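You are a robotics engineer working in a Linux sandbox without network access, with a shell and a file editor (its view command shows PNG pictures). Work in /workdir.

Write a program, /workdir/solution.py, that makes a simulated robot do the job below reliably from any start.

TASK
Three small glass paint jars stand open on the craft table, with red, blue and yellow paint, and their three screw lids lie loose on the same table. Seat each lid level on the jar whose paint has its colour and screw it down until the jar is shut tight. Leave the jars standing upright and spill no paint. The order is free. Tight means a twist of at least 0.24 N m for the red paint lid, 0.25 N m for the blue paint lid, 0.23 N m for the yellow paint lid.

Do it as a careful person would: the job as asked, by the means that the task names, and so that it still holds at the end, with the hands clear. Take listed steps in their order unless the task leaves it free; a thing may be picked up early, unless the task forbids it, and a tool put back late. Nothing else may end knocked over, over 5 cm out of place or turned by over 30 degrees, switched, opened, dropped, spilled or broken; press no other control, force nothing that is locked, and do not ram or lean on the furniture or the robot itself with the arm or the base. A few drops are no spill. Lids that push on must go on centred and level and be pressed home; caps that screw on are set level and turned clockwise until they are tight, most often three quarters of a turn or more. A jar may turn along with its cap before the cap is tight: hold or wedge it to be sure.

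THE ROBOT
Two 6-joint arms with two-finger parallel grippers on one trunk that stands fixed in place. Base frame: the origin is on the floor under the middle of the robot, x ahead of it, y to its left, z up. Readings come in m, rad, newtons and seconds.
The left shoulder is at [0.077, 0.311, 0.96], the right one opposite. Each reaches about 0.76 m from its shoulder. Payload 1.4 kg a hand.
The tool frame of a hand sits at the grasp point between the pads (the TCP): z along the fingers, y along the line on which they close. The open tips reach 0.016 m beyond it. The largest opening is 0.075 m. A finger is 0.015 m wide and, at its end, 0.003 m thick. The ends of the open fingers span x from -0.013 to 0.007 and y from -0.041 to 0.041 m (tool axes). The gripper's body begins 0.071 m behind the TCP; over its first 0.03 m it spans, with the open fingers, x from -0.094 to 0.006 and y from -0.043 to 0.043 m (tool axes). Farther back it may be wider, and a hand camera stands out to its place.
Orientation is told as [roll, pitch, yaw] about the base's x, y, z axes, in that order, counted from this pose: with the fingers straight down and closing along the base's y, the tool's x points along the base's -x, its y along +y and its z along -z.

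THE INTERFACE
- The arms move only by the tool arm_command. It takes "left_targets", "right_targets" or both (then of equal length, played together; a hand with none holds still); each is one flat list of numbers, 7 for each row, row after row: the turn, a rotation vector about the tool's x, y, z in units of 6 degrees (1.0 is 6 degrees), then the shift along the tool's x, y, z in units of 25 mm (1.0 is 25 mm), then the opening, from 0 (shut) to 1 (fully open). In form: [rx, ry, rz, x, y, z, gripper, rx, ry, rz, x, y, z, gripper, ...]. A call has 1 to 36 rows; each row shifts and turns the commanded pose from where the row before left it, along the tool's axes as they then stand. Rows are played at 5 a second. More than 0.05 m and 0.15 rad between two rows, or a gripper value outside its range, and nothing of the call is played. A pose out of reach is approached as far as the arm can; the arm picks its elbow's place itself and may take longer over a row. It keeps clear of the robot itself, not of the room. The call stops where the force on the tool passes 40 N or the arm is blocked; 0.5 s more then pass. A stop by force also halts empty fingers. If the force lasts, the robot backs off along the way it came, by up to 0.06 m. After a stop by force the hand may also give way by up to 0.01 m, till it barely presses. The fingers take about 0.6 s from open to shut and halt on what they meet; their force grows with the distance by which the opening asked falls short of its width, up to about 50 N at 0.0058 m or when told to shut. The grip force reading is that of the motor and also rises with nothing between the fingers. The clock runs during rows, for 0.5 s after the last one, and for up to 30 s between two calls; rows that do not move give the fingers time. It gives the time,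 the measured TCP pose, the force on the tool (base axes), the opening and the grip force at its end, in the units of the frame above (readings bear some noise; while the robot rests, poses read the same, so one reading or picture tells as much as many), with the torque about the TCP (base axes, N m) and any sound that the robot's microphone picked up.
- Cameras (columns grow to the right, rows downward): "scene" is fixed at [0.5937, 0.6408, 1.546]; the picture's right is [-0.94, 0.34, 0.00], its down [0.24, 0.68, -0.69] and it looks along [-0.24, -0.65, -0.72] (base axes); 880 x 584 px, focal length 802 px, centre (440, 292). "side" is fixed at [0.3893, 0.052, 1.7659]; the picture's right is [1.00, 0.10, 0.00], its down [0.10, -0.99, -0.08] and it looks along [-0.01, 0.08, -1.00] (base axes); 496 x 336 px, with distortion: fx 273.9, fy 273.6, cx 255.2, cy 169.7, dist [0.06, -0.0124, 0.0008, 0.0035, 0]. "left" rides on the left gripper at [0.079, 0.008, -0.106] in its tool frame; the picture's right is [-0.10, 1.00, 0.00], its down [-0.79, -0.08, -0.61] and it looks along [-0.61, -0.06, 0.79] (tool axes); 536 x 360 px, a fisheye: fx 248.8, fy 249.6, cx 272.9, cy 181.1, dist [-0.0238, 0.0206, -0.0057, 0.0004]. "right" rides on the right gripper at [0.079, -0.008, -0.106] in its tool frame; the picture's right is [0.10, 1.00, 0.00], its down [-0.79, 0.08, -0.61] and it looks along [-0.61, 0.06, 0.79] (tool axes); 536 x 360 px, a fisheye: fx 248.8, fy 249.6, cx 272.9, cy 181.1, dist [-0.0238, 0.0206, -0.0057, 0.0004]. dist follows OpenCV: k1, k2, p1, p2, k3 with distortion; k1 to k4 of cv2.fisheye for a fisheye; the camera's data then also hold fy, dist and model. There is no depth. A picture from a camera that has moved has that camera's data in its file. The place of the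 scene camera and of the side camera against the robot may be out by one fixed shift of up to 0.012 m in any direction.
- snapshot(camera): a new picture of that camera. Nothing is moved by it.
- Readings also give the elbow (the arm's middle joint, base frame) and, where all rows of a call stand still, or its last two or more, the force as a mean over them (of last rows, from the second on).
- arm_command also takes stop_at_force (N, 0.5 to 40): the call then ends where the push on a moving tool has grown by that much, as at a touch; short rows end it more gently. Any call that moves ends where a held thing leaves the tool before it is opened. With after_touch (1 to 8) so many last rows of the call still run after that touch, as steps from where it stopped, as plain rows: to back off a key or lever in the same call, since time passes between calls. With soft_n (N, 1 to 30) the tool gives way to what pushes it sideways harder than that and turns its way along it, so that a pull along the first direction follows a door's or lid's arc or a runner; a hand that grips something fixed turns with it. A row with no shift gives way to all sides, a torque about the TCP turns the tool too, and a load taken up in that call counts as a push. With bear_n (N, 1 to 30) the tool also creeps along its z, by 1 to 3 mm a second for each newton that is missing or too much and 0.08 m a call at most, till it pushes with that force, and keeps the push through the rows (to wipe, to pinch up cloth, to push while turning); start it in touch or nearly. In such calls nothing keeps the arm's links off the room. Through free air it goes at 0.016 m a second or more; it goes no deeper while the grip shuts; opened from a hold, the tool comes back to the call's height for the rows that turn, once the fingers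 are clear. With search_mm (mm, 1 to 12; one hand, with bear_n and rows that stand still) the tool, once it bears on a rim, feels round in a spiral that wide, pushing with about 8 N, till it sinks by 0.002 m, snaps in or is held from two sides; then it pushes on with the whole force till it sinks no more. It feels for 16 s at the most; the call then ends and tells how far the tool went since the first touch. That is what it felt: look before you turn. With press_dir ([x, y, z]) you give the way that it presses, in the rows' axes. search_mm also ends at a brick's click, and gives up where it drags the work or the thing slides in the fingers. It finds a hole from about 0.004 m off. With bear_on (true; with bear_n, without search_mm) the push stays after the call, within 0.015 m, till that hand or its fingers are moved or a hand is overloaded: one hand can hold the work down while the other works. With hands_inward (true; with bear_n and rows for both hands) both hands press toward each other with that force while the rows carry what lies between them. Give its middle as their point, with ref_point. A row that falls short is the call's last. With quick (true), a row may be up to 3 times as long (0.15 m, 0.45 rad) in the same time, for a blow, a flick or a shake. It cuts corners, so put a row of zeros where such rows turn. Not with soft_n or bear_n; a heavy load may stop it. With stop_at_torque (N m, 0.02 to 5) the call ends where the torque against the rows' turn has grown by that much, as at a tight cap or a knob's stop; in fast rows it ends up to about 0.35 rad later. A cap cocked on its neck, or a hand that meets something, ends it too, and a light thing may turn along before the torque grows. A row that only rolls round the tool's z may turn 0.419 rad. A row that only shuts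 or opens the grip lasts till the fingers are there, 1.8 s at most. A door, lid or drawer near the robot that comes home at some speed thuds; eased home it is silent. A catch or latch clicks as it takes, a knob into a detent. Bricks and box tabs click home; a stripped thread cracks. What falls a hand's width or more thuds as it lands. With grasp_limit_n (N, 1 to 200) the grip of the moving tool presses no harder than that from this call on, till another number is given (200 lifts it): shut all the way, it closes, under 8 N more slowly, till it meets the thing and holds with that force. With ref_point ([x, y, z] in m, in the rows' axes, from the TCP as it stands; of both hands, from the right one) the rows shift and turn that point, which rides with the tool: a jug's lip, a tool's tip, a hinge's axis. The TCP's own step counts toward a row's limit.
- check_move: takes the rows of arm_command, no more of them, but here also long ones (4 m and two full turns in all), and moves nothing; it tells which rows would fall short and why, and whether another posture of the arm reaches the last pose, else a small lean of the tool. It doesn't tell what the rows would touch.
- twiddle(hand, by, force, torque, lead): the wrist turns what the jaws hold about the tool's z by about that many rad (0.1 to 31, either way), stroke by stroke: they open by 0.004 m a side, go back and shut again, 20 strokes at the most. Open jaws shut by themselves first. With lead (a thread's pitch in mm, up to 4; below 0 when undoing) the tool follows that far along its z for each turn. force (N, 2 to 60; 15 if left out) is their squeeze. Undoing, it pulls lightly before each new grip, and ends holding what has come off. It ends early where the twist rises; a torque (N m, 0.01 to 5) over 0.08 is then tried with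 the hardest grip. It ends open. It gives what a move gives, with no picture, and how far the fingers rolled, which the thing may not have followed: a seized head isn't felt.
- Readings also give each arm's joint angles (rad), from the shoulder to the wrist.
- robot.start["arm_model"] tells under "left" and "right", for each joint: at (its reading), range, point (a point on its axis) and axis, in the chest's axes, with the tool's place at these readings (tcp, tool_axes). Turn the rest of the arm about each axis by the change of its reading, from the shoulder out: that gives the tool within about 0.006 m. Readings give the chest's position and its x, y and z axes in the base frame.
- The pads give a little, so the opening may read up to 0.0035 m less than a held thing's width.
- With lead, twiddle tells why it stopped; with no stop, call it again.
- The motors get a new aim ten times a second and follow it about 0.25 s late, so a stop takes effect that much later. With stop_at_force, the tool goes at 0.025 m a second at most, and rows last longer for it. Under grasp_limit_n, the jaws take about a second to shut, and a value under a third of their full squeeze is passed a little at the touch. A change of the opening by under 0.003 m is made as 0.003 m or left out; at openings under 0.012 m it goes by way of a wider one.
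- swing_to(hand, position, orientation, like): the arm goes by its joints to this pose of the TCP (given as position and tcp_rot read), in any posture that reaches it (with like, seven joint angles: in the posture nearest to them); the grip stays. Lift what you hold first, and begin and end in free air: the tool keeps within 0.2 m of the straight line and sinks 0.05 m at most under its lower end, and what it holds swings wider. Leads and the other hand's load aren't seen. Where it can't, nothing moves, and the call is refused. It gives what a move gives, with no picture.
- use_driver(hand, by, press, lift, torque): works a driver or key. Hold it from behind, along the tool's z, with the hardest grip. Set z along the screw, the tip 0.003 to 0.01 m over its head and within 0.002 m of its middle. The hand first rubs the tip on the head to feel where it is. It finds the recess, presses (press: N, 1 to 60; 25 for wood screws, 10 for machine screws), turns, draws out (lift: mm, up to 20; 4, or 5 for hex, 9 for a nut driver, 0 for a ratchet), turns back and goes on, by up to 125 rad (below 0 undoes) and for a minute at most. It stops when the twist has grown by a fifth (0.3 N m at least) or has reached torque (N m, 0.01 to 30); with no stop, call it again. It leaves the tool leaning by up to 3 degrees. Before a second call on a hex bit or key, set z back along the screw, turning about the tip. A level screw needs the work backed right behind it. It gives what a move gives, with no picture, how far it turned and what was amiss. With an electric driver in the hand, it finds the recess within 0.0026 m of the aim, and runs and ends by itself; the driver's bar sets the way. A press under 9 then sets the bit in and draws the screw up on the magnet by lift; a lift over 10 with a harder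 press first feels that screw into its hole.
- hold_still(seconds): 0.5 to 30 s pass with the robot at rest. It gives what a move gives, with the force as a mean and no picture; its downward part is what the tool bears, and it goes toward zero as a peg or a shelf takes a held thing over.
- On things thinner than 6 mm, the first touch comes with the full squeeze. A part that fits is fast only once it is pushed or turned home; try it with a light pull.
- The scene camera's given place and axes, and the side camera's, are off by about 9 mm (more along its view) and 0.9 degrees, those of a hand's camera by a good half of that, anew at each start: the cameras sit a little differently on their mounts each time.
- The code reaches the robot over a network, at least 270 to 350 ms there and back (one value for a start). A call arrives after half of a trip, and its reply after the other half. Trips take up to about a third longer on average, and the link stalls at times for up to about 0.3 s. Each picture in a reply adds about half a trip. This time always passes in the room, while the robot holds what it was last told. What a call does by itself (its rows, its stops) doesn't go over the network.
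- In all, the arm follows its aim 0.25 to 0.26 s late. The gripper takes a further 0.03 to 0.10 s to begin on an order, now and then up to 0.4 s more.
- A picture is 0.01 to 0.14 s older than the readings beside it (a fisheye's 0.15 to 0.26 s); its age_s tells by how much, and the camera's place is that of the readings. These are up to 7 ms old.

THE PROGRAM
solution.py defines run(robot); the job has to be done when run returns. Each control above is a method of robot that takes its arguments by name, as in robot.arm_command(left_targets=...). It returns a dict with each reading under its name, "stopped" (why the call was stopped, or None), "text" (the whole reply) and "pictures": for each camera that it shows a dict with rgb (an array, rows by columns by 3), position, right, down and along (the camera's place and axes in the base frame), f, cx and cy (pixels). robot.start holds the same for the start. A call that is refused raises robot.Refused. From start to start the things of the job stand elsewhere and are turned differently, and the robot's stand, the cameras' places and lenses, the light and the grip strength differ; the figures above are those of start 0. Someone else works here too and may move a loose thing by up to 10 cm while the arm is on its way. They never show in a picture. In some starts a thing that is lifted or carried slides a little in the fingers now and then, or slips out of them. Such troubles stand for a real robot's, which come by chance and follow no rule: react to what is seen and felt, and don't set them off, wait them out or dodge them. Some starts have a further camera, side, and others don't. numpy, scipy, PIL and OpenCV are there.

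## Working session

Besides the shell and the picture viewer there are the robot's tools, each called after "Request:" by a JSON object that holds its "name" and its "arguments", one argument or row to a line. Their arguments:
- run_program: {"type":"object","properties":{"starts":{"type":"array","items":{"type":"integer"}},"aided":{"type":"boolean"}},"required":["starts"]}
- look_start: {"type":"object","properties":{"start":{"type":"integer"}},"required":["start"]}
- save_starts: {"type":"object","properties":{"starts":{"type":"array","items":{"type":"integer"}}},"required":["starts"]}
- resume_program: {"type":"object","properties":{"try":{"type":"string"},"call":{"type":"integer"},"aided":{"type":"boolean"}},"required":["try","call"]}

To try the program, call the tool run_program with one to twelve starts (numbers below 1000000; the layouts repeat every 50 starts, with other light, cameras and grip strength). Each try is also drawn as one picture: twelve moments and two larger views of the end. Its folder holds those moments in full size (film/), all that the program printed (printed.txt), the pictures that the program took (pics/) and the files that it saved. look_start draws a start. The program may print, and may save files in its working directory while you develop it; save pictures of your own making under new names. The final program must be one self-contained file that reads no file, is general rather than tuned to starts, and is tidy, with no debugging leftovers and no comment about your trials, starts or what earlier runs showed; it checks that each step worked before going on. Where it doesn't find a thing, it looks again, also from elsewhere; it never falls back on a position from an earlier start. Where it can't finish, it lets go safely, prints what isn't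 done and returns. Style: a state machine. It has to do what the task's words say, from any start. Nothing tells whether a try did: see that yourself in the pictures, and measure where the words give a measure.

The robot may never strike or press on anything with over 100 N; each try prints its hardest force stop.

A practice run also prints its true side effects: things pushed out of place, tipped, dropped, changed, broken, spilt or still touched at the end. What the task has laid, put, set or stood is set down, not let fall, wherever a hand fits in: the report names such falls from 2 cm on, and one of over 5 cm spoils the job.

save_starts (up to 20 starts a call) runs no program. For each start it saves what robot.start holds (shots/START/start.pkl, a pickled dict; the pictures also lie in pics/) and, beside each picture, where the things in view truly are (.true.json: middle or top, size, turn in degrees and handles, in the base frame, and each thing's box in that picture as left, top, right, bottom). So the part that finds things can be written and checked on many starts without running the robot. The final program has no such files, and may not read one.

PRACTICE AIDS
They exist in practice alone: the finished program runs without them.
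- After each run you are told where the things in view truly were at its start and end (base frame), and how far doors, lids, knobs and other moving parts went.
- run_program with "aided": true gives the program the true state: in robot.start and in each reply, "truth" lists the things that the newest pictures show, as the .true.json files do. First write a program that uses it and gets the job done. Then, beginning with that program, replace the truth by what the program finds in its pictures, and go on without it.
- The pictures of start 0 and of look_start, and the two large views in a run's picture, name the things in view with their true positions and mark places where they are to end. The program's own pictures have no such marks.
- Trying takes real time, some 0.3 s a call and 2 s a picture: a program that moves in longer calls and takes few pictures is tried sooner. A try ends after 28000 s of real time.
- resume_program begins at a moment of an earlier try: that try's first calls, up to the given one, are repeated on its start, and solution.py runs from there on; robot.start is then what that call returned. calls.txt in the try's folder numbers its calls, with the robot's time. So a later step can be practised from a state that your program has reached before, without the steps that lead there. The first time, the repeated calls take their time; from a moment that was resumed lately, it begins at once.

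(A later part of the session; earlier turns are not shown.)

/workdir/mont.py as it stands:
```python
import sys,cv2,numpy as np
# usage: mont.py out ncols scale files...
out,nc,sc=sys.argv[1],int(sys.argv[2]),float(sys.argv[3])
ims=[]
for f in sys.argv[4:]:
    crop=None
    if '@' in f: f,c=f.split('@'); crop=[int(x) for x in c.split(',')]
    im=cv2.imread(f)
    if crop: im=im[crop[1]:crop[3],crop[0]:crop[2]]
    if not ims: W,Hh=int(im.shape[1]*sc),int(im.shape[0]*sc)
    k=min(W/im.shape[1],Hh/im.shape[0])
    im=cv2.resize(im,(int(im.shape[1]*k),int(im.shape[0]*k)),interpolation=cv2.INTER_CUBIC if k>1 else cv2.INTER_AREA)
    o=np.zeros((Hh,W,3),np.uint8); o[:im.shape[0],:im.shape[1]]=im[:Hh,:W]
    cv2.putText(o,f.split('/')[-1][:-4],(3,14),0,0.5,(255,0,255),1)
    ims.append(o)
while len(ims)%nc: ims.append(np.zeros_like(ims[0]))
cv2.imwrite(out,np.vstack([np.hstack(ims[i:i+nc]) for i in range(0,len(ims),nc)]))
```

Request:
{"name": "run_program", "arguments": {
  "starts": [100,101,102,103,104,105,106,107,108,109,110,111],
  "aided": true
}}

```text
start 100: the program crashed; ended at 73 s after 84 calls; force stops 0; side effects: none; picture: runs/018_start100/film.png
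truly, at the start (base frame, m): red paint jar middle [0.559, 0.23, 0.794], turned -33.0 degrees; blue paint jar middle [0.539, -0.087, 0.794], turned -106.0 degrees; yellow paint jar middle [0.403, -0.156, 0.794], turned -85.0 degrees; blue paint lid middle [0.46, 0.02, 0.767], turned -90.0 degrees; yellow paint lid middle [0.51, -0.21, 0.767], turned -90.0 degrees; red paint lid middle [0.47, 0.17, 0.767], turned -90.0 degrees
truly, at the end (base frame, m): red paint jar middle [0.559, 0.23, 0.794], turned -33.0 degrees; blue paint jar middle [0.539, -0.087, 0.794], turned -106.0 degrees; yellow paint jar middle [0.403, -0.156, 0.794], turned -85.0 degrees; blue paint lid middle [0.46, 0.02, 0.767], turned -90.0 degrees; yellow paint lid middle [0.51, -0.21, 0.767], turned -90.0 degrees; red paint lid middle [0.47, 0.17, 0.767], turned -90.0 degrees
Traceback (most recent call last):
  File "solution.py", line 1391, in run
    print(a.name, np.degrees(a.error), (a.mount.p - a.given_mount.p) * 1e3)
                                        ^^^^^^^^^
AttributeError: 'NoneType' object has no attribute 'p'

start 101: the program ran to its end; ended at 28 s after 16 calls; force stops 0; side effects: none; picture: runs/018_start101/film.png
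truly, at the start (base frame, m): red paint jar middle [0.494, 0.091, 0.794], turned -89.0 degrees; blue paint jar middle [0.469, -0.138, 0.794], turned -14.0 degrees; yellow paint jar middle [0.383, -0.226, 0.794], turned -4.0 degrees; yellow paint lid middle [0.46, -0.26, 0.767], turned -90.0 degrees; blue paint lid middle [0.41, -0.03, 0.767], turned -90.0 degrees; red paint lid middle [0.42, 0.12, 0.767], turned -90.0 degrees; small paper ring middle [0.691, -0.117, 0.781], its own corners [[0.697, -0.145, 0.762], [0.684, -0.143, 0.76], [0.689, -0.089, 0.76], [0.702, -0.09, 0.762]], 34% lying open
truly, at the end (base frame, m): red paint jar middle [0.494, 0.091, 0.794], turned -89.0 degrees; blue paint jar middle [0.469, -0.138, 0.794], turned -14.0 degrees; yellow paint jar middle [0.383, -0.226, 0.794], turned -4.0 degrees; red paint lid middle [0.42, 0.12, 0.767], turned -90.0 degrees; blue paint lid middle [0.41, -0.03, 0.767], turned -90.0 degrees; yellow paint lid middle [0.46, -0.26, 0.767], turned -90.0 degrees; yellow paper sheet middle [0.748, 0.113, 0.76], its own corners [[0.66, 0.217, 0.76], [0.644, 0.028, 0.76], [0.833, 0.01, 0.76], [0.854, 0.196, 0.76]], 100% lying open; small paper ring middle [0.691, -0.117, 0.781], its own corners [[0.697, -0.145, 0.762], [0.684, -0.143, 0.76], [0.689, -0.089, 0.76], [0.702, -0.09, 0.762]], 34% lying open; steel ruler middle [0.758, 0.061, 0.76], turned 177.0 degrees; paper beak middle [0.585, -0.515, 0.761], its own corners [[0.574, -0.501, 0.761], [0.581, -0.532, 0.761], [0.596, -0.529, 0.761], [0.589, -0.498, 0.761]], 100% lying open; large paper ring middle [0.744, -0.12, 0.786], its own corners [[0.749, -0.149, 0.762], [0.736, -0.148, 0.76], [0.742, -0.091, 0.76], [0.756, -0.093, 0.762]], 33% lying open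; long paper strip middle [0.72, 0.345, 0.76], its own corners [[0.623, 0.312, 0.76], [0.82, 0.323, 0.76], [0.818, 0.377, 0.76], [0.62, 0.367, 0.76]], 100% lying open
tight [] troubles {}

start 102: the program crashed; ended at 79 s after 84 calls; force stops 0; side effects: none; picture: runs/018_start102/film.png
truly, at the start (base frame, m): red paint jar middle [0.515, 0.202, 0.794], turned 137.0 degrees; blue paint jar middle [0.474, 0.033, 0.794], turned 91.0 degrees; yellow paint jar middle [0.407, -0.115, 0.794], turned -173.0 degrees; blue paint lid middle [0.41, 0.02, 0.767], turned -90.0 degrees; yellow paint lid middle [0.46, -0.21, 0.767], turned -90.0 degrees; red paint lid middle [0.42, 0.17, 0.767], turned -90.0 degrees
truly, at the end (base frame, m): red paint jar middle [0.515, 0.202, 0.794], turned 137.0 degrees; blue paint jar middle [0.474, 0.033, 0.794], turned 91.0 degrees; yellow paint jar middle [0.407, -0.115, 0.794], turned -173.0 degrees; blue paint lid middle [0.41, 0.02, 0.767], turned -90.0 degrees; yellow paint lid middle [0.46, -0.21, 0.767], turned -90.0 degrees; red paint lid middle [0.42, 0.17, 0.767], turned -90.0 degrees; small paper ring middle [0.691, -0.066, 0.781], its own corners [[0.697, -0.094, 0.762], [0.684, -0.093, 0.76], [0.689, -0.039, 0.76], [0.702, -0.04, 0.762]], 34% lying open
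Traceback (most recent call last):
  File "solution.py", line 1391, in run
    print(a.name, np.degrees(a.error), (a.mount.p - a.given_mount.p) * 1e3)
                                        ^^^^^^^^^
AttributeError: 'NoneType' object has no attribute 'p'

start 103: the program ran to its end; ended at 27 s after 15 calls; force stops 0; side effects: none; picture: runs/018_start103/film.png
truly, at the start (base frame, m): red paint jar middle [0.56, 0.225, 0.794], turned 104.0 degrees; blue paint jar middle [0.498, -0.046, 0.794], turned -77.0 degrees; yellow paint jar middle [0.379, -0.113, 0.794], turned 113.0 degrees; blue paint lid middle [0.46, 0.02, 0.767], turned -90.0 degrees; yellow paint lid middle [0.51, -0.21, 0.767], turned -90.0 degrees; red paint lid middle [0.47, 0.17, 0.767], turned -90.0 degrees
truly, at the end (base frame, m): red paint jar middle [0.56, 0.225, 0.794], turned 104.0 degrees; blue paint jar middle [0.498, -0.046, 0.794], turned -77.0 degrees; yellow paint jar middle [0.379, -0.113, 0.794], turned 113.0 degrees; red paint lid middle [0.47, 0.17, 0.767], turned -90.0 degrees; blue paint lid middle [0.46, 0.02, 0.767], turned -90.0 degrees; yellow paint lid middle [0.51, -0.21, 0.767], turned -90.0 degrees; small paper ring middle [0.741, -0.066, 0.781], its own corners [[0.747, -0.094, 0.762], [0.734, -0.093, 0.76], [0.739, -0.039, 0.76], [0.752, -0.04, 0.762]], 34% lying open; yellow paper sheet middle [0.798, 0.163, 0.76], its own corners [[0.71, 0.267, 0.76], [0.694, 0.078, 0.76], [0.883, 0.061, 0.76], [0.904, 0.246, 0.76]], 100% lying open; steel ruler middle [0.808, 0.111, 0.76], turned 177.0 degrees; large paper ring middle [0.794, -0.07, 0.786], its own corners [[0.799, -0.099, 0.762], [0.786, -0.097, 0.76], [0.792, -0.041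, 0.76], [0.806, -0.043, 0.762]], 33% lying open; orange paper sheet middle [0.8, -0.067, 0.76], its own corners [[0.688, 0.071, 0.76], [0.637, -0.132, 0.76], [0.912, -0.206, 0.76], [0.961, 0.001, 0.76]], 100% lying open
tight [] troubles {}

start 104: the program ran to its end; ended at 29 s after 16 calls; force stops 0; side effects: none; picture: runs/018_start104/film.png
truly, at the start (base frame, m): red paint jar middle [0.498, 0.172, 0.794], turned 124.0 degrees; blue paint jar middle [0.484, -0.123, 0.794], turned 47.0 degrees; yellow paint jar middle [0.319, -0.113, 0.794], turned 55.0 degrees; yellow paint lid middle [0.46, -0.21, 0.767], turned -90.0 degrees; blue paint lid middle [0.41, 0.02, 0.767], turned -90.0 degrees; red paint lid middle [0.42, 0.17, 0.767], turned -90.0 degrees
truly, at the end (base frame, m): red paint jar middle [0.498, 0.172, 0.794], turned 124.0 degrees; blue paint jar middle [0.484, -0.123, 0.794], turned 47.0 degrees; yellow paint jar middle [0.319, -0.113, 0.794], turned 55.0 degrees; red paint lid middle [0.42, 0.17, 0.767], turned -90.0 degrees; blue paint lid middle [0.41, 0.02, 0.767], turned -90.0 degrees; yellow paint lid middle [0.46, -0.21, 0.767], turned -90.0 degrees; small paper ring middle [0.691, -0.067, 0.781], its own corners [[0.697, -0.095, 0.762], [0.684, -0.093, 0.76], [0.689, -0.039, 0.76], [0.702, -0.04, 0.762]], 34% lying open; yellow paper sheet middle [0.748, 0.163, 0.76], its own corners [[0.66, 0.267, 0.76], [0.644, 0.078, 0.76], [0.833, 0.06, 0.76], [0.854, 0.246, 0.76]], 100% lying open; steel ruler middle [0.758, 0.111, 0.76], turned 177.0 degrees; large paper ring middle [0.744, -0.07, 0.786], its own corners [[0.749, -0.099, 0.762], [0.736, -0.098, 0.76], [0.742, -0.041, 0.76], [0.756,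 -0.043, 0.762]], 33% lying open; paper beak middle [0.585, -0.465, 0.761], its own corners [[0.574, -0.451, 0.761], [0.581, -0.482, 0.761], [0.596, -0.479, 0.761], [0.589, -0.448, 0.761]], 100% lying open; orange paper sheet middle [0.75, -0.067, 0.76], its own corners [[0.638, 0.071, 0.76], [0.587, -0.132, 0.76], [0.862, -0.206, 0.76], [0.911, 0.001, 0.76]], 100% lying open
truly, parts that move: pupil of eye two turns from 0 (shut) to 360 (open) degrees: 0 at the start, 0 to 0 on the way, 0 at the end
tight [] troubles {}

start 105: the program ran to its end; ended at 26 s after 15 calls; force stops 0; side effects: none; picture: runs/018_start105/film.png
truly, at the start (base frame, m): red paint jar middle [0.506, 0.176, 0.794], turned 99.0 degrees; blue paint jar middle [0.455, -0.135, 0.794], turned -93.0 degrees; yellow paint jar middle [0.385, -0.19, 0.794], turned -1.0 degrees; yellow paint lid middle [0.46, -0.21, 0.767], turned -90.0 degrees; blue paint lid middle [0.41, 0.02, 0.767], turned -90.0 degrees; red paint lid middle [0.42, 0.17, 0.767], turned -90.0 degrees; small paper ring middle [0.691, -0.067, 0.781], its own corners [[0.697, -0.095, 0.762], [0.684, -0.093, 0.76], [0.689, -0.039, 0.76], [0.702, -0.04, 0.762]], 34% lying open
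truly, at the end (base frame, m): red paint jar middle [0.506, 0.176, 0.794], turned 99.0 degrees; blue paint jar middle [0.455, -0.135, 0.794], turned -93.0 degrees; yellow paint jar middle [0.385, -0.19, 0.794], turned -1.0 degrees; red paint lid middle [0.42, 0.17, 0.767], turned -90.0 degrees; blue paint lid middle [0.41, 0.02, 0.767], turned -90.0 degrees; yellow paint lid middle [0.46, -0.21, 0.767], turned -90.0 degrees; small paper ring middle [0.691, -0.067, 0.781], its own corners [[0.697, -0.095, 0.762], [0.684, -0.093, 0.76], [0.689, -0.039, 0.76], [0.702, -0.04, 0.762]], 34% lying open; yellow paper sheet middle [0.748, 0.163, 0.76], its own corners [[0.66, 0.267, 0.76], [0.644, 0.078, 0.76], [0.833, 0.06, 0.76], [0.854, 0.246, 0.76]], 100% lying open; steel ruler middle [0.758, 0.111, 0.76], turned 177.0 degrees; large paper ring middle [0.744, -0.07, 0.786], its own corners [[0.749, -0.099, 0.762], [0.736, -0.098, 0.76], [0.742, -0.041, 0.76], [0.756, -0.043, 0.762]], 33% lying open; paper beak middle [0.585, -0.465, 0.761], its own corners [[0.574, -0.451, 0.761], [0.581, -0.482, 0.761], [0.596, -0.479, 0.761], [0.589, -0.448, 0.761]], 100% lying open; orange paper sheet middle [0.75, -0.067, 0.76], its own corners [[0.638, 0.071, 0.76], [0.587, -0.132, 0.76], [0.862, -0.206, 0.76], [0.911, 0.001, 0.76]], 100% lying open; paper tail middle [0.59, -0.55, 0.761], its own corners [[0.581, -0.521, 0.761], [0.577, -0.569, 0.762], [0.583, -0.572, 0.762], [0.618, -0.538, 0.761]], 100% lying open
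tight [] troubles {}

start 106: the program ran to its end; ended at 27 s after 16 calls; force stops 0; side effects: none; picture: runs/018_start106/film.png
truly, at the start (base frame, m): red paint jar middle [0.52, 0.217, 0.794], turned 83.0 degrees; blue paint jar middle [0.485, -0.051, 0.794], turned 57.0 degrees; yellow paint jar middle [0.319, -0.07, 0.794], turned 165.0 degrees; blue paint lid middle [0.41, 0.07, 0.767], turned -90.0 degrees; yellow paint lid middle [0.46, -0.16, 0.767], turned -90.0 degrees; red paint lid middle [0.42, 0.22, 0.767], turned -90.0 degrees
truly, at the end (base frame, m): red paint jar middle [0.52, 0.217, 0.794], turned 83.0 degrees; blue paint jar middle [0.485, -0.051, 0.794], turned 57.0 degrees; yellow paint jar middle [0.319, -0.07, 0.794], turned 165.0 degrees; blue paint lid middle [0.41, 0.07, 0.767], turned -90.0 degrees; red paint lid middle [0.42, 0.22, 0.767], turned -90.0 degrees; yellow paint lid middle [0.46, -0.16, 0.767], turned -90.0 degrees; small paper ring middle [0.691, -0.016, 0.781], its own corners [[0.697, -0.044, 0.762], [0.684, -0.043, 0.76], [0.689, 0.011, 0.76], [0.702, 0.01, 0.762]], 34% lying open; large paper ring middle [0.744, -0.02, 0.786], its own corners [[0.749, -0.049, 0.762], [0.736, -0.047, 0.76], [0.742, 0.009, 0.76], [0.756, 0.007, 0.762]], 33% lying open; steel ruler middle [0.758, 0.161, 0.76], turned 177.0 degrees; yellow paper sheet middle [0.748, 0.213, 0.76], its own corners [[0.66, 0.317, 0.76], [0.644, 0.128, 0.76], [0.833, 0.111, 0.76], [0.854, 0.296, 0.76]], 100% lying open; orange paper sheet middle [0.75, -0.017, 0.76], its own corners [[0.638, 0.121, 0.76], [0.587, -0.082, 0.76], [0.862, -0.156, 0.76], [0.911, 0.051, 0.76]], 100% lying open; paper beak middle [0.585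, -0.415, 0.761], its own corners [[0.574, -0.401, 0.761], [0.581, -0.432, 0.761], [0.596, -0.429, 0.761], [0.589, -0.398, 0.761]], 100% lying open; paper tail middle [0.59, -0.5, 0.761], its own corners [[0.582, -0.471, 0.761], [0.577, -0.519, 0.762], [0.584, -0.522, 0.762], [0.618, -0.488, 0.761]], 100% lying open; glue bottle middle [0.736, -0.149, 0.772], turned -107.0 degrees
tight [] troubles {}

start 107: the program ran to its end; ended at 27 s after 16 calls; force stops 0; side effects: none; picture: runs/018_start107/film.png
truly, at the start (base frame, m): red paint jar middle [0.545, 0.266, 0.794], turned 85.0 degrees; blue paint jar middle [0.568, 0.002, 0.794], turned 142.0 degrees; yellow paint jar middle [0.381, -0.114, 0.794], turned 113.0 degrees; yellow paint lid middle [0.51, -0.16, 0.767], turned -90.0 degrees; blue paint lid middle [0.46, 0.07, 0.767], turned -90.0 degrees; red paint lid middle [0.47, 0.22, 0.767], turned -90.0 degrees
truly, at the end (base frame, m): red paint jar middle [0.545, 0.266, 0.794], turned 85.0 degrees; blue paint jar middle [0.568, 0.002, 0.794], turned 142.0 degrees; yellow paint jar middle [0.381, -0.114, 0.794], turned 113.0 degrees; blue paint lid middle [0.46, 0.07, 0.767], turned -90.0 degrees; red paint lid middle [0.47, 0.22, 0.767], turned -90.0 degrees; yellow paint lid middle [0.51, -0.16, 0.767], turned -90.0 degrees; small paper ring middle [0.741, -0.017, 0.781], its own corners [[0.747, -0.045, 0.762], [0.734, -0.043, 0.76], [0.739, 0.011, 0.76], [0.752, 0.01, 0.762]], 34% lying open; large paper ring middle [0.794, -0.02, 0.786], its own corners [[0.799, -0.049, 0.762], [0.786, -0.048, 0.76], [0.792, 0.009, 0.76], [0.806, 0.007, 0.762]], 33% lying open; steel ruler middle [0.808, 0.161, 0.76],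 turned 177.0 degrees; yellow paper sheet middle [0.798, 0.213, 0.76], its own corners [[0.71, 0.317, 0.76], [0.694, 0.128, 0.76], [0.883, 0.11, 0.76], [0.904, 0.296, 0.76]], 100% lying open; orange paper sheet middle [0.8, -0.017, 0.76], its own corners [[0.688, 0.121, 0.76], [0.637, -0.082, 0.76], [0.912, -0.156, 0.76], [0.961, 0.051, 0.76]], 100% lying open; glue bottle middle [0.786, -0.149, 0.772], turned -107.0 degrees
tight [] troubles {}

start 108: the program crashed; ended at 78 s after 84 calls; force stops 0; side effects: none; picture: runs/018_start108/film.png
truly, at the start (base frame, m): red paint jar middle [0.571, 0.107, 0.794], turned 84.0 degrees; blue paint jar middle [0.542, 0.028, 0.794], turned 17.0 degrees; yellow paint jar middle [0.403, -0.191, 0.794], turned -23.0 degrees; blue paint lid middle [0.46, 0.02, 0.767], turned -90.0 degrees; yellow paint lid middle [0.51, -0.21, 0.767], turned -90.0 degrees; red paint lid middle [0.47, 0.17, 0.767], turned -90.0 degrees
truly, at the end (base frame, m): red paint jar middle [0.571, 0.107, 0.794], turned 84.0 degrees; blue paint jar middle [0.542, 0.028, 0.794], turned 17.0 degrees; yellow paint jar middle [0.403, -0.191, 0.794], turned -23.0 degrees; blue paint lid middle [0.46, 0.02, 0.767], turned -90.0 degrees; yellow paint lid middle [0.51, -0.21, 0.767], turned -90.0 degrees; red paint lid middle [0.47, 0.17, 0.767], turned -90.0 degrees
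Traceback (most recent call last):
  File "solution.py", line 1391, in run
    print(a.name, np.degrees(a.error), (a.mount.p - a.given_mount.p) * 1e3)
                                        ^^^^^^^^^
AttributeError: 'NoneType' object has no attribute 'p'

start 109: the program crashed; ended at 74 s after 84 calls; force stops 0; side effects: none; picture: runs/018_start109/film.png
truly, at the start (base frame, m): red paint jar middle [0.42, 0.085, 0.794], turned -92.0 degrees; blue paint jar middle [0.528, 0.038, 0.794], turned 86.0 degrees; yellow paint jar middle [0.539, -0.128, 0.794], turned 159.0 degrees; red paint lid middle [0.47, 0.17, 0.767], turned -90.0 degrees; blue paint lid middle [0.46, 0.02, 0.767], turned -90.0 degrees; yellow paint lid middle [0.51, -0.21, 0.767], turned -90.0 degrees
truly, at the end (base frame, m): red paint jar middle [0.42, 0.085, 0.794], turned -92.0 degrees; blue paint jar middle [0.528, 0.038, 0.794], turned 86.0 degrees; yellow paint jar middle [0.539, -0.128, 0.794], turned 159.0 degrees; blue paint lid middle [0.46, 0.02, 0.767], turned -90.0 degrees; yellow paint lid middle [0.51, -0.21, 0.767], turned -90.0 degrees; red paint lid middle [0.47, 0.17, 0.767], turned -90.0 degrees
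Traceback (most recent call last):
  File "solution.py", line 1391, in run
    print(a.name, np.degrees(a.error), (a.mount.p - a.given_mount.p) * 1e3)
                                        ^^^^^^^^^
AttributeError: 'NoneType' object has no attribute 'p'

start 110: the program crashed; ended at 78 s after 84 calls; force stops 0; side effects: none; picture: runs/018_start110/film.png
truly, at the start (base frame, m): red paint jar middle [0.623, 0.107, 0.794], turned 32.0 degrees; blue paint jar middle [0.618, -0.122, 0.794], turned -140.0 degrees; yellow paint jar middle [0.51, -0.11, 0.794], turned 123.0 degrees; red paint lid middle [0.52, 0.12, 0.767], turned -90.0 degrees; blue paint lid middle [0.51, -0.03, 0.767], turned -90.0 degrees; yellow paint lid middle [0.56, -0.26, 0.767], turned -90.0 degrees
truly, at the end (base frame, m): red paint jar middle [0.623, 0.107, 0.794], turned 32.0 degrees; blue paint jar middle [0.618, -0.122, 0.794], turned -140.0 degrees; yellow paint jar middle [0.51, -0.11, 0.794], turned 123.0 degrees; blue paint lid middle [0.51, -0.03, 0.767], turned -90.0 degrees; yellow paint lid middle [0.56, -0.26, 0.767], turned -90.0 degrees; red paint lid middle [0.52, 0.12, 0.767], turned -90.0 degrees
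Traceback (most recent call last):
  File "solution.py", line 1391, in run
    print(a.name, np.degrees(a.error), (a.mount.p - a.given_mount.p) * 1e3)
                                        ^^^^^^^^^
AttributeError: 'NoneType' object has no attribute 'p'

start 111: the program ran to its end; ended at 31 s after 16 calls; force stops 0; side effects: none; picture: runs/018_start111/film.png
truly, at the start (base frame, m): red paint jar middle [0.523, 0.099, 0.794], turned 135.0 degrees; blue paint jar middle [0.606, -0.013, 0.794], turned 26.0 degrees; yellow paint jar middle [0.483, -0.199, 0.794], turned -10.0 degrees; red paint lid middle [0.52, 0.17, 0.767], turned -90.0 degrees; yellow paint lid middle [0.56, -0.21, 0.767], turned -90.0 degrees; blue paint lid middle [0.51, 0.02, 0.767], turned -90.0 degrees
truly, at the end (base frame, m): red paint jar middle [0.523, 0.099, 0.794], turned 135.0 degrees; blue paint jar middle [0.606, -0.013, 0.794], turned 26.0 degrees; yellow paint jar middle [0.483, -0.199, 0.794], turned -10.0 degrees; red paint lid middle [0.52, 0.17, 0.767], turned -90.0 degrees; blue paint lid middle [0.51, 0.02, 0.767], turned -90.0 degrees; yellow paint lid middle [0.56, -0.21, 0.767], turned -90.0 degrees; small paper ring middle [0.791, -0.067, 0.781], its own corners [[0.797, -0.095, 0.762], [0.784, -0.093, 0.76], [0.789, -0.039, 0.76], [0.802, -0.04, 0.762]], 34% lying open; yellow paper sheet middle [0.848, 0.163, 0.76], its own corners [[0.76, 0.267, 0.76], [0.744, 0.078, 0.76], [0.933, 0.06, 0.76], [0.954, 0.246, 0.76]], 100% lying open; steel ruler middle [0.858, 0.111, 0.76], turned 177.0 degrees; large paper ring middle [0.844, -0.07, 0.786], its own corners [[0.849, -0.099, 0.762], [0.836, -0.098, 0.76], [0.842, -0.041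, 0.76], [0.856, -0.043, 0.762]], 33% lying open; orange paper sheet middle [0.85, -0.067, 0.76], its own corners [[0.738, 0.071, 0.76], [0.687, -0.132, 0.76], [0.962, -0.206, 0.76], [1.011, 0.001, 0.76]], 100% lying open
tight [] troubles {}
```

```bash
cd /workdir; head -3 runs/018_start100/dev.txt; ls runs/018_start100/pics | head -12; python3 mont.py v/a.png 3 1 $(for s in 100 102 108 109 110 101; do ls runs/018_start$s/pics/00[1-9]_right.png | head -1; done)
```

```text
[0s #0] survey None
survey: the table's edge is not in view
[3s #3] recover None
000_left.json
000_left.png
000_right.json
000_right.png
000_scene.json
000_scene.png
000_side.json
000_side.png
003_right.json
003_right.png
007_right.json
007_right.png
```

View /workdir/v/a.png

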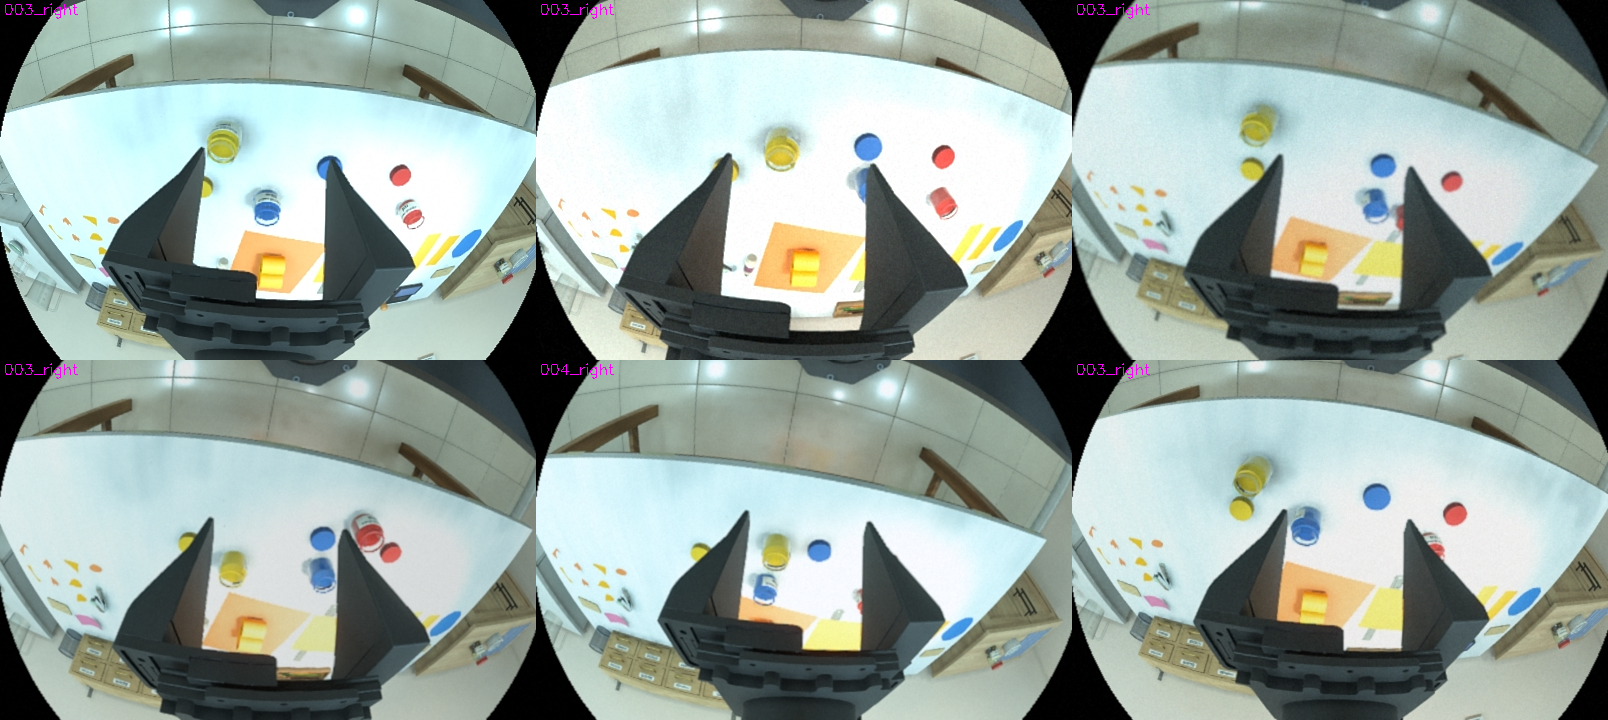

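```bash
cd /workdir; ls; ls src; wc -l src/*; cat build.sh; cat src/a_head.py src/b_arm.py
```

```text
an4.py
build.sh
c1.py
c10.py
c11.py
c2.py
c3.py
c4.py
c5.py
c6.py
c7.py
c8.py
c9.py
common.py
e1.py
e10.py
e11.py
e12.py
e2.py
e3.py
e4.py
e5.py
e6.py
e7.py
e8.py
e9.py
ev.py
geo.py
kin.py
lib0.py
lib1.py
lp.py
model0.py
mont.py
pics
r1.py
r2.py
r3.py
r4.py
r5.py
r6.py
r7.py
rp.py
runs
shots
solution.py
src
srch.py
start0
t1.py
t2.py
t3.py
v
vis0.py
a_head.py
b_arm.py
c_vision.py
d_map.py
e_plan.py
f_job.py
y_survey.py
z_dev.py
  103 src/a_head.py
  175 src/b_arm.py
  198 src/c_vision.py
  203 src/d_map.py
  234 src/e_plan.py
  380 src/f_job.py
   14 src/y_survey.py
   88 src/z_dev.py
 1395 total
#!/bin/bash
cd /workdir
cat src/a_head.py src/b_arm.py src/c_vision.py src/d_map.py src/e_plan.py src/f_job.py > solution.py
[ "$1" = dev ] && cat src/z_dev.py >> solution.py
python3 -c "import ast;ast.parse(open('solution.py').read())" && wc -l solution.py
"""Shuts three open paint jars with their screw lids.

For each colour, one arm brings the jar to the table's near edge, hooks the lid over its neck and
screws it down stroke by stroke, while the other arm holds the jar from the side. The jar then goes
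back to where it stood. Every place comes from the hand cameras, and the same pictures calibrate
the arms. Lengths are in metres; headings and tilts are in degrees.
"""
import heapq
from collections import Counter, namedtuple
from itertools import islice, product

import cv2
import numpy as np
from scipy.ndimage import map_coordinates, uniform_filter1d
from scipy.optimize import least_squares
from scipy.spatial.transform import Rotation
from scipy.special import expit

HUES = {'yellow': (52, 13), 'blue': (215, 22), 'red': (0, 16)}      # middle and half width
UP = np.array([0.0, 0.0, 1.0])
FINGERS_DOWN = np.diag([-1.0, 1.0, -1.0])
FULL_OPENING = 0.075

JAR_RADIUS, JAR_HEIGHT, NECK_RADIUS = 0.026, 0.068, 0.020
LID_RADIUS, LID_HEIGHT = 0.022, 0.015
LID_SEATED, LID_SHUT = 0.067, 0.0645        # height of the lid's middle over the jar's foot


class Trouble(Exception):
    """A step did not work; the message says how."""


def turn(vector):
    """The rotation matrix of a rotation vector."""
    angle = np.sqrt(vector @ vector) + 1e-12
    x, y, z = vector / angle
    cross = np.array([[0, -z, y], [z, 0, -x], [-y, x, 0]])
    return np.eye(3) + np.sin(angle) * cross + (1 - np.cos(angle)) * cross @ cross


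def turn_vector(matrix):
    return Rotation.from_matrix(matrix).as_rotvec()


def square_up(matrix):
    """The rotation matrix nearest to one with rounded entries."""
    u, _, v = np.linalg.svd(matrix)
    return u @ v


def heading_axes(heading, tilt=0.0):
    """The base's axes turned to the heading, with x then raised by the tilt."""
    return turn(np.radians(heading) * UP) @ turn(np.radians([0.0, -tilt, 0.0]))


def tool_axes(heading, tilt):
    """Fingers down and turned to the heading, then swung forward along it by the tilt."""
    return heading_axes(heading, tilt) @ FINGERS_DOWN


def length(vector):
    return float(np.linalg.norm(vector))


def unit(vector):
    return vector / length(vector)


class Pose(namedtuple('Pose', 'p R')):
    """A place and three axes."""

    @classmethod
    def placing(cls, point, target, axes):
        """The pose with these axes that puts its own point on the target."""
        return cls(target - axes @ point, axes)

    def point(self, local):
        return self.p + np.asarray(local) @ self.R.T

    def local(self, point):
        return (np.asarray(point) - self.p) @ self.R

    def carrying(self, inner):
        return Pose(self.point(inner.p), self.R @ inner.R)

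    def seeing(self, other):
        return Pose(self.local(other.p), self.R.T @ other.R)

    def inverse(self):
        return Pose(-self.p @ self.R, self.R.T)

    def raised(self, height):
        return Pose(self.p + height * UP, self.R)

    def toward(self, goal, step, angle, pivot=(0.0, 0.0, 0.0)):
        """Poses up to the goal, with the pivot on a straight line, in steps of at most this size."""
        swing = turn_vector(goal.R @ self.R.T)
        count = int(max(length(goal.p - self.p) / step, length(swing) / angle)) + 1
        first, last = self.point(pivot), goal.point(pivot)
        return [Pose.placing(np.asarray(pivot), first + (last - first) * t, turn(swing * t) @ self.R)
                for t in np.arange(1, count + 1) / count]


# ---------------------------------------------------------------------------------------- the arms

def ball_row(first, last, radius):
    count = max(2, int(length(np.subtract(last, first)) / max(radius, 0.004)) + 1)
    return np.c_[np.linspace(first, last, count), np.full(count, radius)]


def hand_balls(side):
    """The shut hand as balls (x, y, z, radius) in tool axes, and the way each goes as it opens."""
    finger = [ball_row([back + r, r, z], [0.007 - r, r, z], r) for z, back, r in (
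        (0.014, -0.011, 0.002), (0.008, -0.017, 0.002), (0.002, -0.023, 0.003), (-0.005, -0.030, 0.0035),
        (-0.014, -0.038, 0.0045), (-0.024, -0.047, 0.0065), (-0.037, -0.065, 0.009))]
    finger = np.vstack(finger + [ball_row([-0.087, y, -0.054], [0, y, -0.054], 0.008) for y in (0.007, 0.022)])
    body = [ball_row([-0.083, y, -0.072], [-0.005, y, -0.072], 0.012) for y in (-0.033, -0.011, 0.011, 0.033)]
    body += [ball_row([-0.044, 0, -0.10], [-0.044, 0, -0.17], 0.031), [[-0.08, 0, -0.095, 0.018]]]
    body += [ball_row([-0.015, 0, -0.119], [0.08, side * 0.008, -0.119], 0.006), [[0.089, side * 0.009, -0.119, 0.017]]]
    body = np.vstack(body)
    ways = np.repeat([0.5, -0.5, 0.0], [len(finger), len(finger), len(body)])
    return np.vstack([finger, finger * [1, -1, 1, 1], body]), ways


class Arm:
    """One arm, moved in true poses: what its motors read, corrected by the joints' errors."""

    MOVING = [0, 1, 3, 4, 5, 6]
    WRIST, STRETCH = [-0.044, 0, -0.166], 0.58              # in tool axes, and at most so far from the shoulder
    LAG = np.array([3.5, 13, 9.5, 6, 6.3, 4.8]) * 1e-3      # rad by which friction holds each joint back
    # The errors are six offsets (rad) and the sag of the three pitch joints (rad per N m).
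    USUAL_ERROR = np.radians([0, 0, 0, 0, 0, 0, 0.08, 0.1, 0.4])
    ERROR_SPREAD = np.radians([0.9, 0.9, 0.9, 1.5, 2.0, 2.0, 0.07, 0.1, 0.3])

    def __init__(self, robot, name):
        self.robot, self.name, self.side = robot, name, 1 if name == 'left' else -1
        model = robot.start['arm_model'][name]
        chest = Pose(np.array(robot.start['chest position']), square_up(np.array(robot.start['chest axes']).T))
        self.rest, self.limits = np.array(model['at'])[self.MOVING], np.array(model['range'])[self.MOVING]
        self.pivots = chest.point(model['point'])[self.MOVING]
        self.axes = np.array([unit(chest.R @ model['axis'][i]) for i in self.MOVING])
        self.tool = chest.carrying(Pose(np.array(model['tcp']), square_up(np.array(model['tool_axes']).T)))
        self.shape, self.spread = hand_balls(self.side)
        self.error = self.USUAL_ERROR.copy()
        self.lead = np.zeros(6)         # how far the joints' aims lie ahead of the joints
        self.read(robot.start)
        self.opening = min(self.width, FULL_OPENING)
        self.given_mount = self.mount = None
        self.held = None                # the thing between the fingers

    def chain(self, joints):
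        """The tool's pose at these joint angles, and each joint's pivot and axis."""
        shift, axes, pivots, lines = np.zeros(3), np.eye(3), [], []
        for pivot, axis, angle in zip(self.pivots, self.axes, joints - self.rest):
            pivots.append(shift + axes @ pivot)
            lines.append(axes @ axis)
            axes = axes @ turn(axis * angle)
            shift = pivots[-1] - axes @ pivot
        return Pose(shift, axes).carrying(self.tool), np.array(pivots), np.array(lines)

    def nearest(self, pose, joints):
        """The joint angles that come nearest to the pose, and by how much they miss it."""
        for _ in range(30):
            now, pivots, axes = self.chain(joints)
            miss = np.r_[pose.p - now.p, 0.2 * turn_vector(pose.R @ now.R.T)]
            if length(miss) < 1e-5:
                break
            slope = np.vstack([np.cross(axes, now.p - pivots).T, 0.2 * axes.T])
            step = slope.T @ np.linalg.solve(slope @ slope.T + 1e-4 * np.eye(6), miss)
            joints = np.clip(joints + step * min(1, 0.5 / np.abs(step).max()), *self.limits.T)
        return joints, length(miss)

    def reach(self, pose):
        """Joint angles for the pose, or None where it is out of easy reach."""
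        if length(pose.point(self.WRIST) - self.pivots[1]) > self.STRETCH:
            return None
        joints, miss = self.nearest(pose, self.rest)
        pivots = self.chain(joints)[1]
        bent = unit(pivots[2] - pivots[1]) @ unit(pivots[3] - pivots[2]) < 0.93
        free = min((joints - self.limits[:, 0]).min(), (self.limits[:, 1] - joints).min()) > 0.07
        return joints if miss < 1e-3 and bent and free else None

    def bearing(self, place):
        """The heading from the arm's first joint to the place."""
        return np.degrees(np.arctan2(place[1] - self.pivots[0, 1], place[0] - self.pivots[0, 0]))

    def error_slopes(self, joints):
        """How much each joint's true angle changes with each of the arm's errors."""
        pose, pivots, axes = self.chain(joints)
        middles = np.array([(pivots[1] + pivots[2]) / 2, (pivots[2] + pivots[3]) / 2, pivots[4],
                            pose.point([-0.044, 0, -0.11])])
        weights = -9.8 * np.outer([1.2, 0.7, 0.5, 1.0], UP)
        slopes = np.c_[np.eye(6), np.zeros((6, 3))]
        for i in range(3):
            slopes[i + 1, 6 + i] = np.cross(middles[i:] - pivots[i + 1], weights[i:]).sum(0) @ axes[i + 1]
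        return slopes

    def bend(self, motors):
        return self.error_slopes(motors) @ self.error

    @property
    def joints(self):
        return self.motors + self.bend(self.motors)

    @property
    def pose(self):
        return self.chain(self.joints)[0]

    def hand(self, pose, opening):
        """The hand as balls in the base frame."""
        return np.c_[pose.point(self.shape[:, :3] + np.outer(self.spread * opening, [0, 1, 0])), self.shape[:, 3]]

    def body(self, joints, opening):
        """The hand, wrist and forearm as balls in the base frame."""
        pose, pivots, _ = self.chain(joints)
        wrist = pose.point(self.WRIST)
        motor = unit(pivots[4] - wrist)
        return np.vstack([self.hand(pose, opening), ball_row(wrist + 0.035 * motor, wrist + 0.065 * motor, 0.037),
                          ball_row(0.6 * wrist + 0.4 * pivots[3], pivots[3], 0.042),
                          ball_row(pivots[3], pivots[2], 0.035)])

    def read(self, reply):
        def reading(what):
            return np.array(reply[f'{self.name}_{what}'])
        self.reply = reply
        self.read_pose = Pose(reading('position'), Rotation.from_euler('xyz', reading('tcp_rot')).as_matrix() @ FINGERS_DOWN)
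        self.motors = self.nearest(self.read_pose, reading('joint angles')[self.MOVING])[0]
        self.width, self.twist = float(reading('grip_width')), float(reading('torque')[2])

    def command(self, rows, **options):
        reply = self.robot.arm_command(**{f'{self.name}_targets': [float(x) for x in np.ravel(rows)]}, **options)
        self.read(reply)
        if reply['stopped']:
            self.lead = np.zeros(6)
            raise Trouble(f'the {self.name} arm was stopped: {reply["stopped"]}')

    def play(self, route, touching=False):
        """Goes through these true joint angles, aiming ahead of each joint by what friction costs it."""
        before = mark = self.motors
        lead = np.clip(self.lead, -self.LAG, self.LAG)
        aim, rows = self.chain(before + self.lead)[0], []
        for joints in route:
            motors = joints - self.bend(joints - self.bend(joints))
            moves = np.abs(motors - mark) > 1.2e-3
            lead, mark = np.where(moves, self.LAG * np.sign(motors - mark), lead), np.where(moves, motors, mark)
            for pose in aim.toward(self.chain(motors + lead)[0], 0.045, 0.14):
                step = aim.seeing(pose)
                rows.append(np.r_[turn_vector(step.R) / np.radians(6), step.p / 0.025, self.opening / FULL_OPENING])
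                aim = pose
        for first in range(0, len(rows), 36):
            self.command(rows[first:first + 36])
        self.lead = motors + lead - self.motors
        if not touching:
            moved = np.abs(self.motors - before) > 2e-3
            self.lead = np.where(moved, np.sign(lead) * self.LAG, np.clip(self.lead, -self.LAG, self.LAG))

    def follow(self, poses, touching=False):
        route = [self.joints]
        for pose in poses:
            route.append(self.nearest(pose, route[-1])[0])
        self.play(route[1:], touching)

    def move(self, goal, step=0.015, angle=0.08, pivot=(0.0, 0.0, 0.0), touching=False):
        """Goes to the goal in a straight line."""
        self.follow(self.pose.toward(goal, step, angle, pivot), touching)

    def settle(self, goal, within=0.001):
        """Takes out what is left between the tool and the goal; in free air only."""
        for _ in range(2):
            miss = self.pose.seeing(goal)
            if length(miss.p) > within or length(turn_vector(miss.R)) > 10 * within:
                self.move(goal)

    def grip(self, opening, force=200):
        self.opening = opening
        self.command([0, 0, 0, 0, 0, 0, opening / FULL_OPENING], grasp_limit_n=force)
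```

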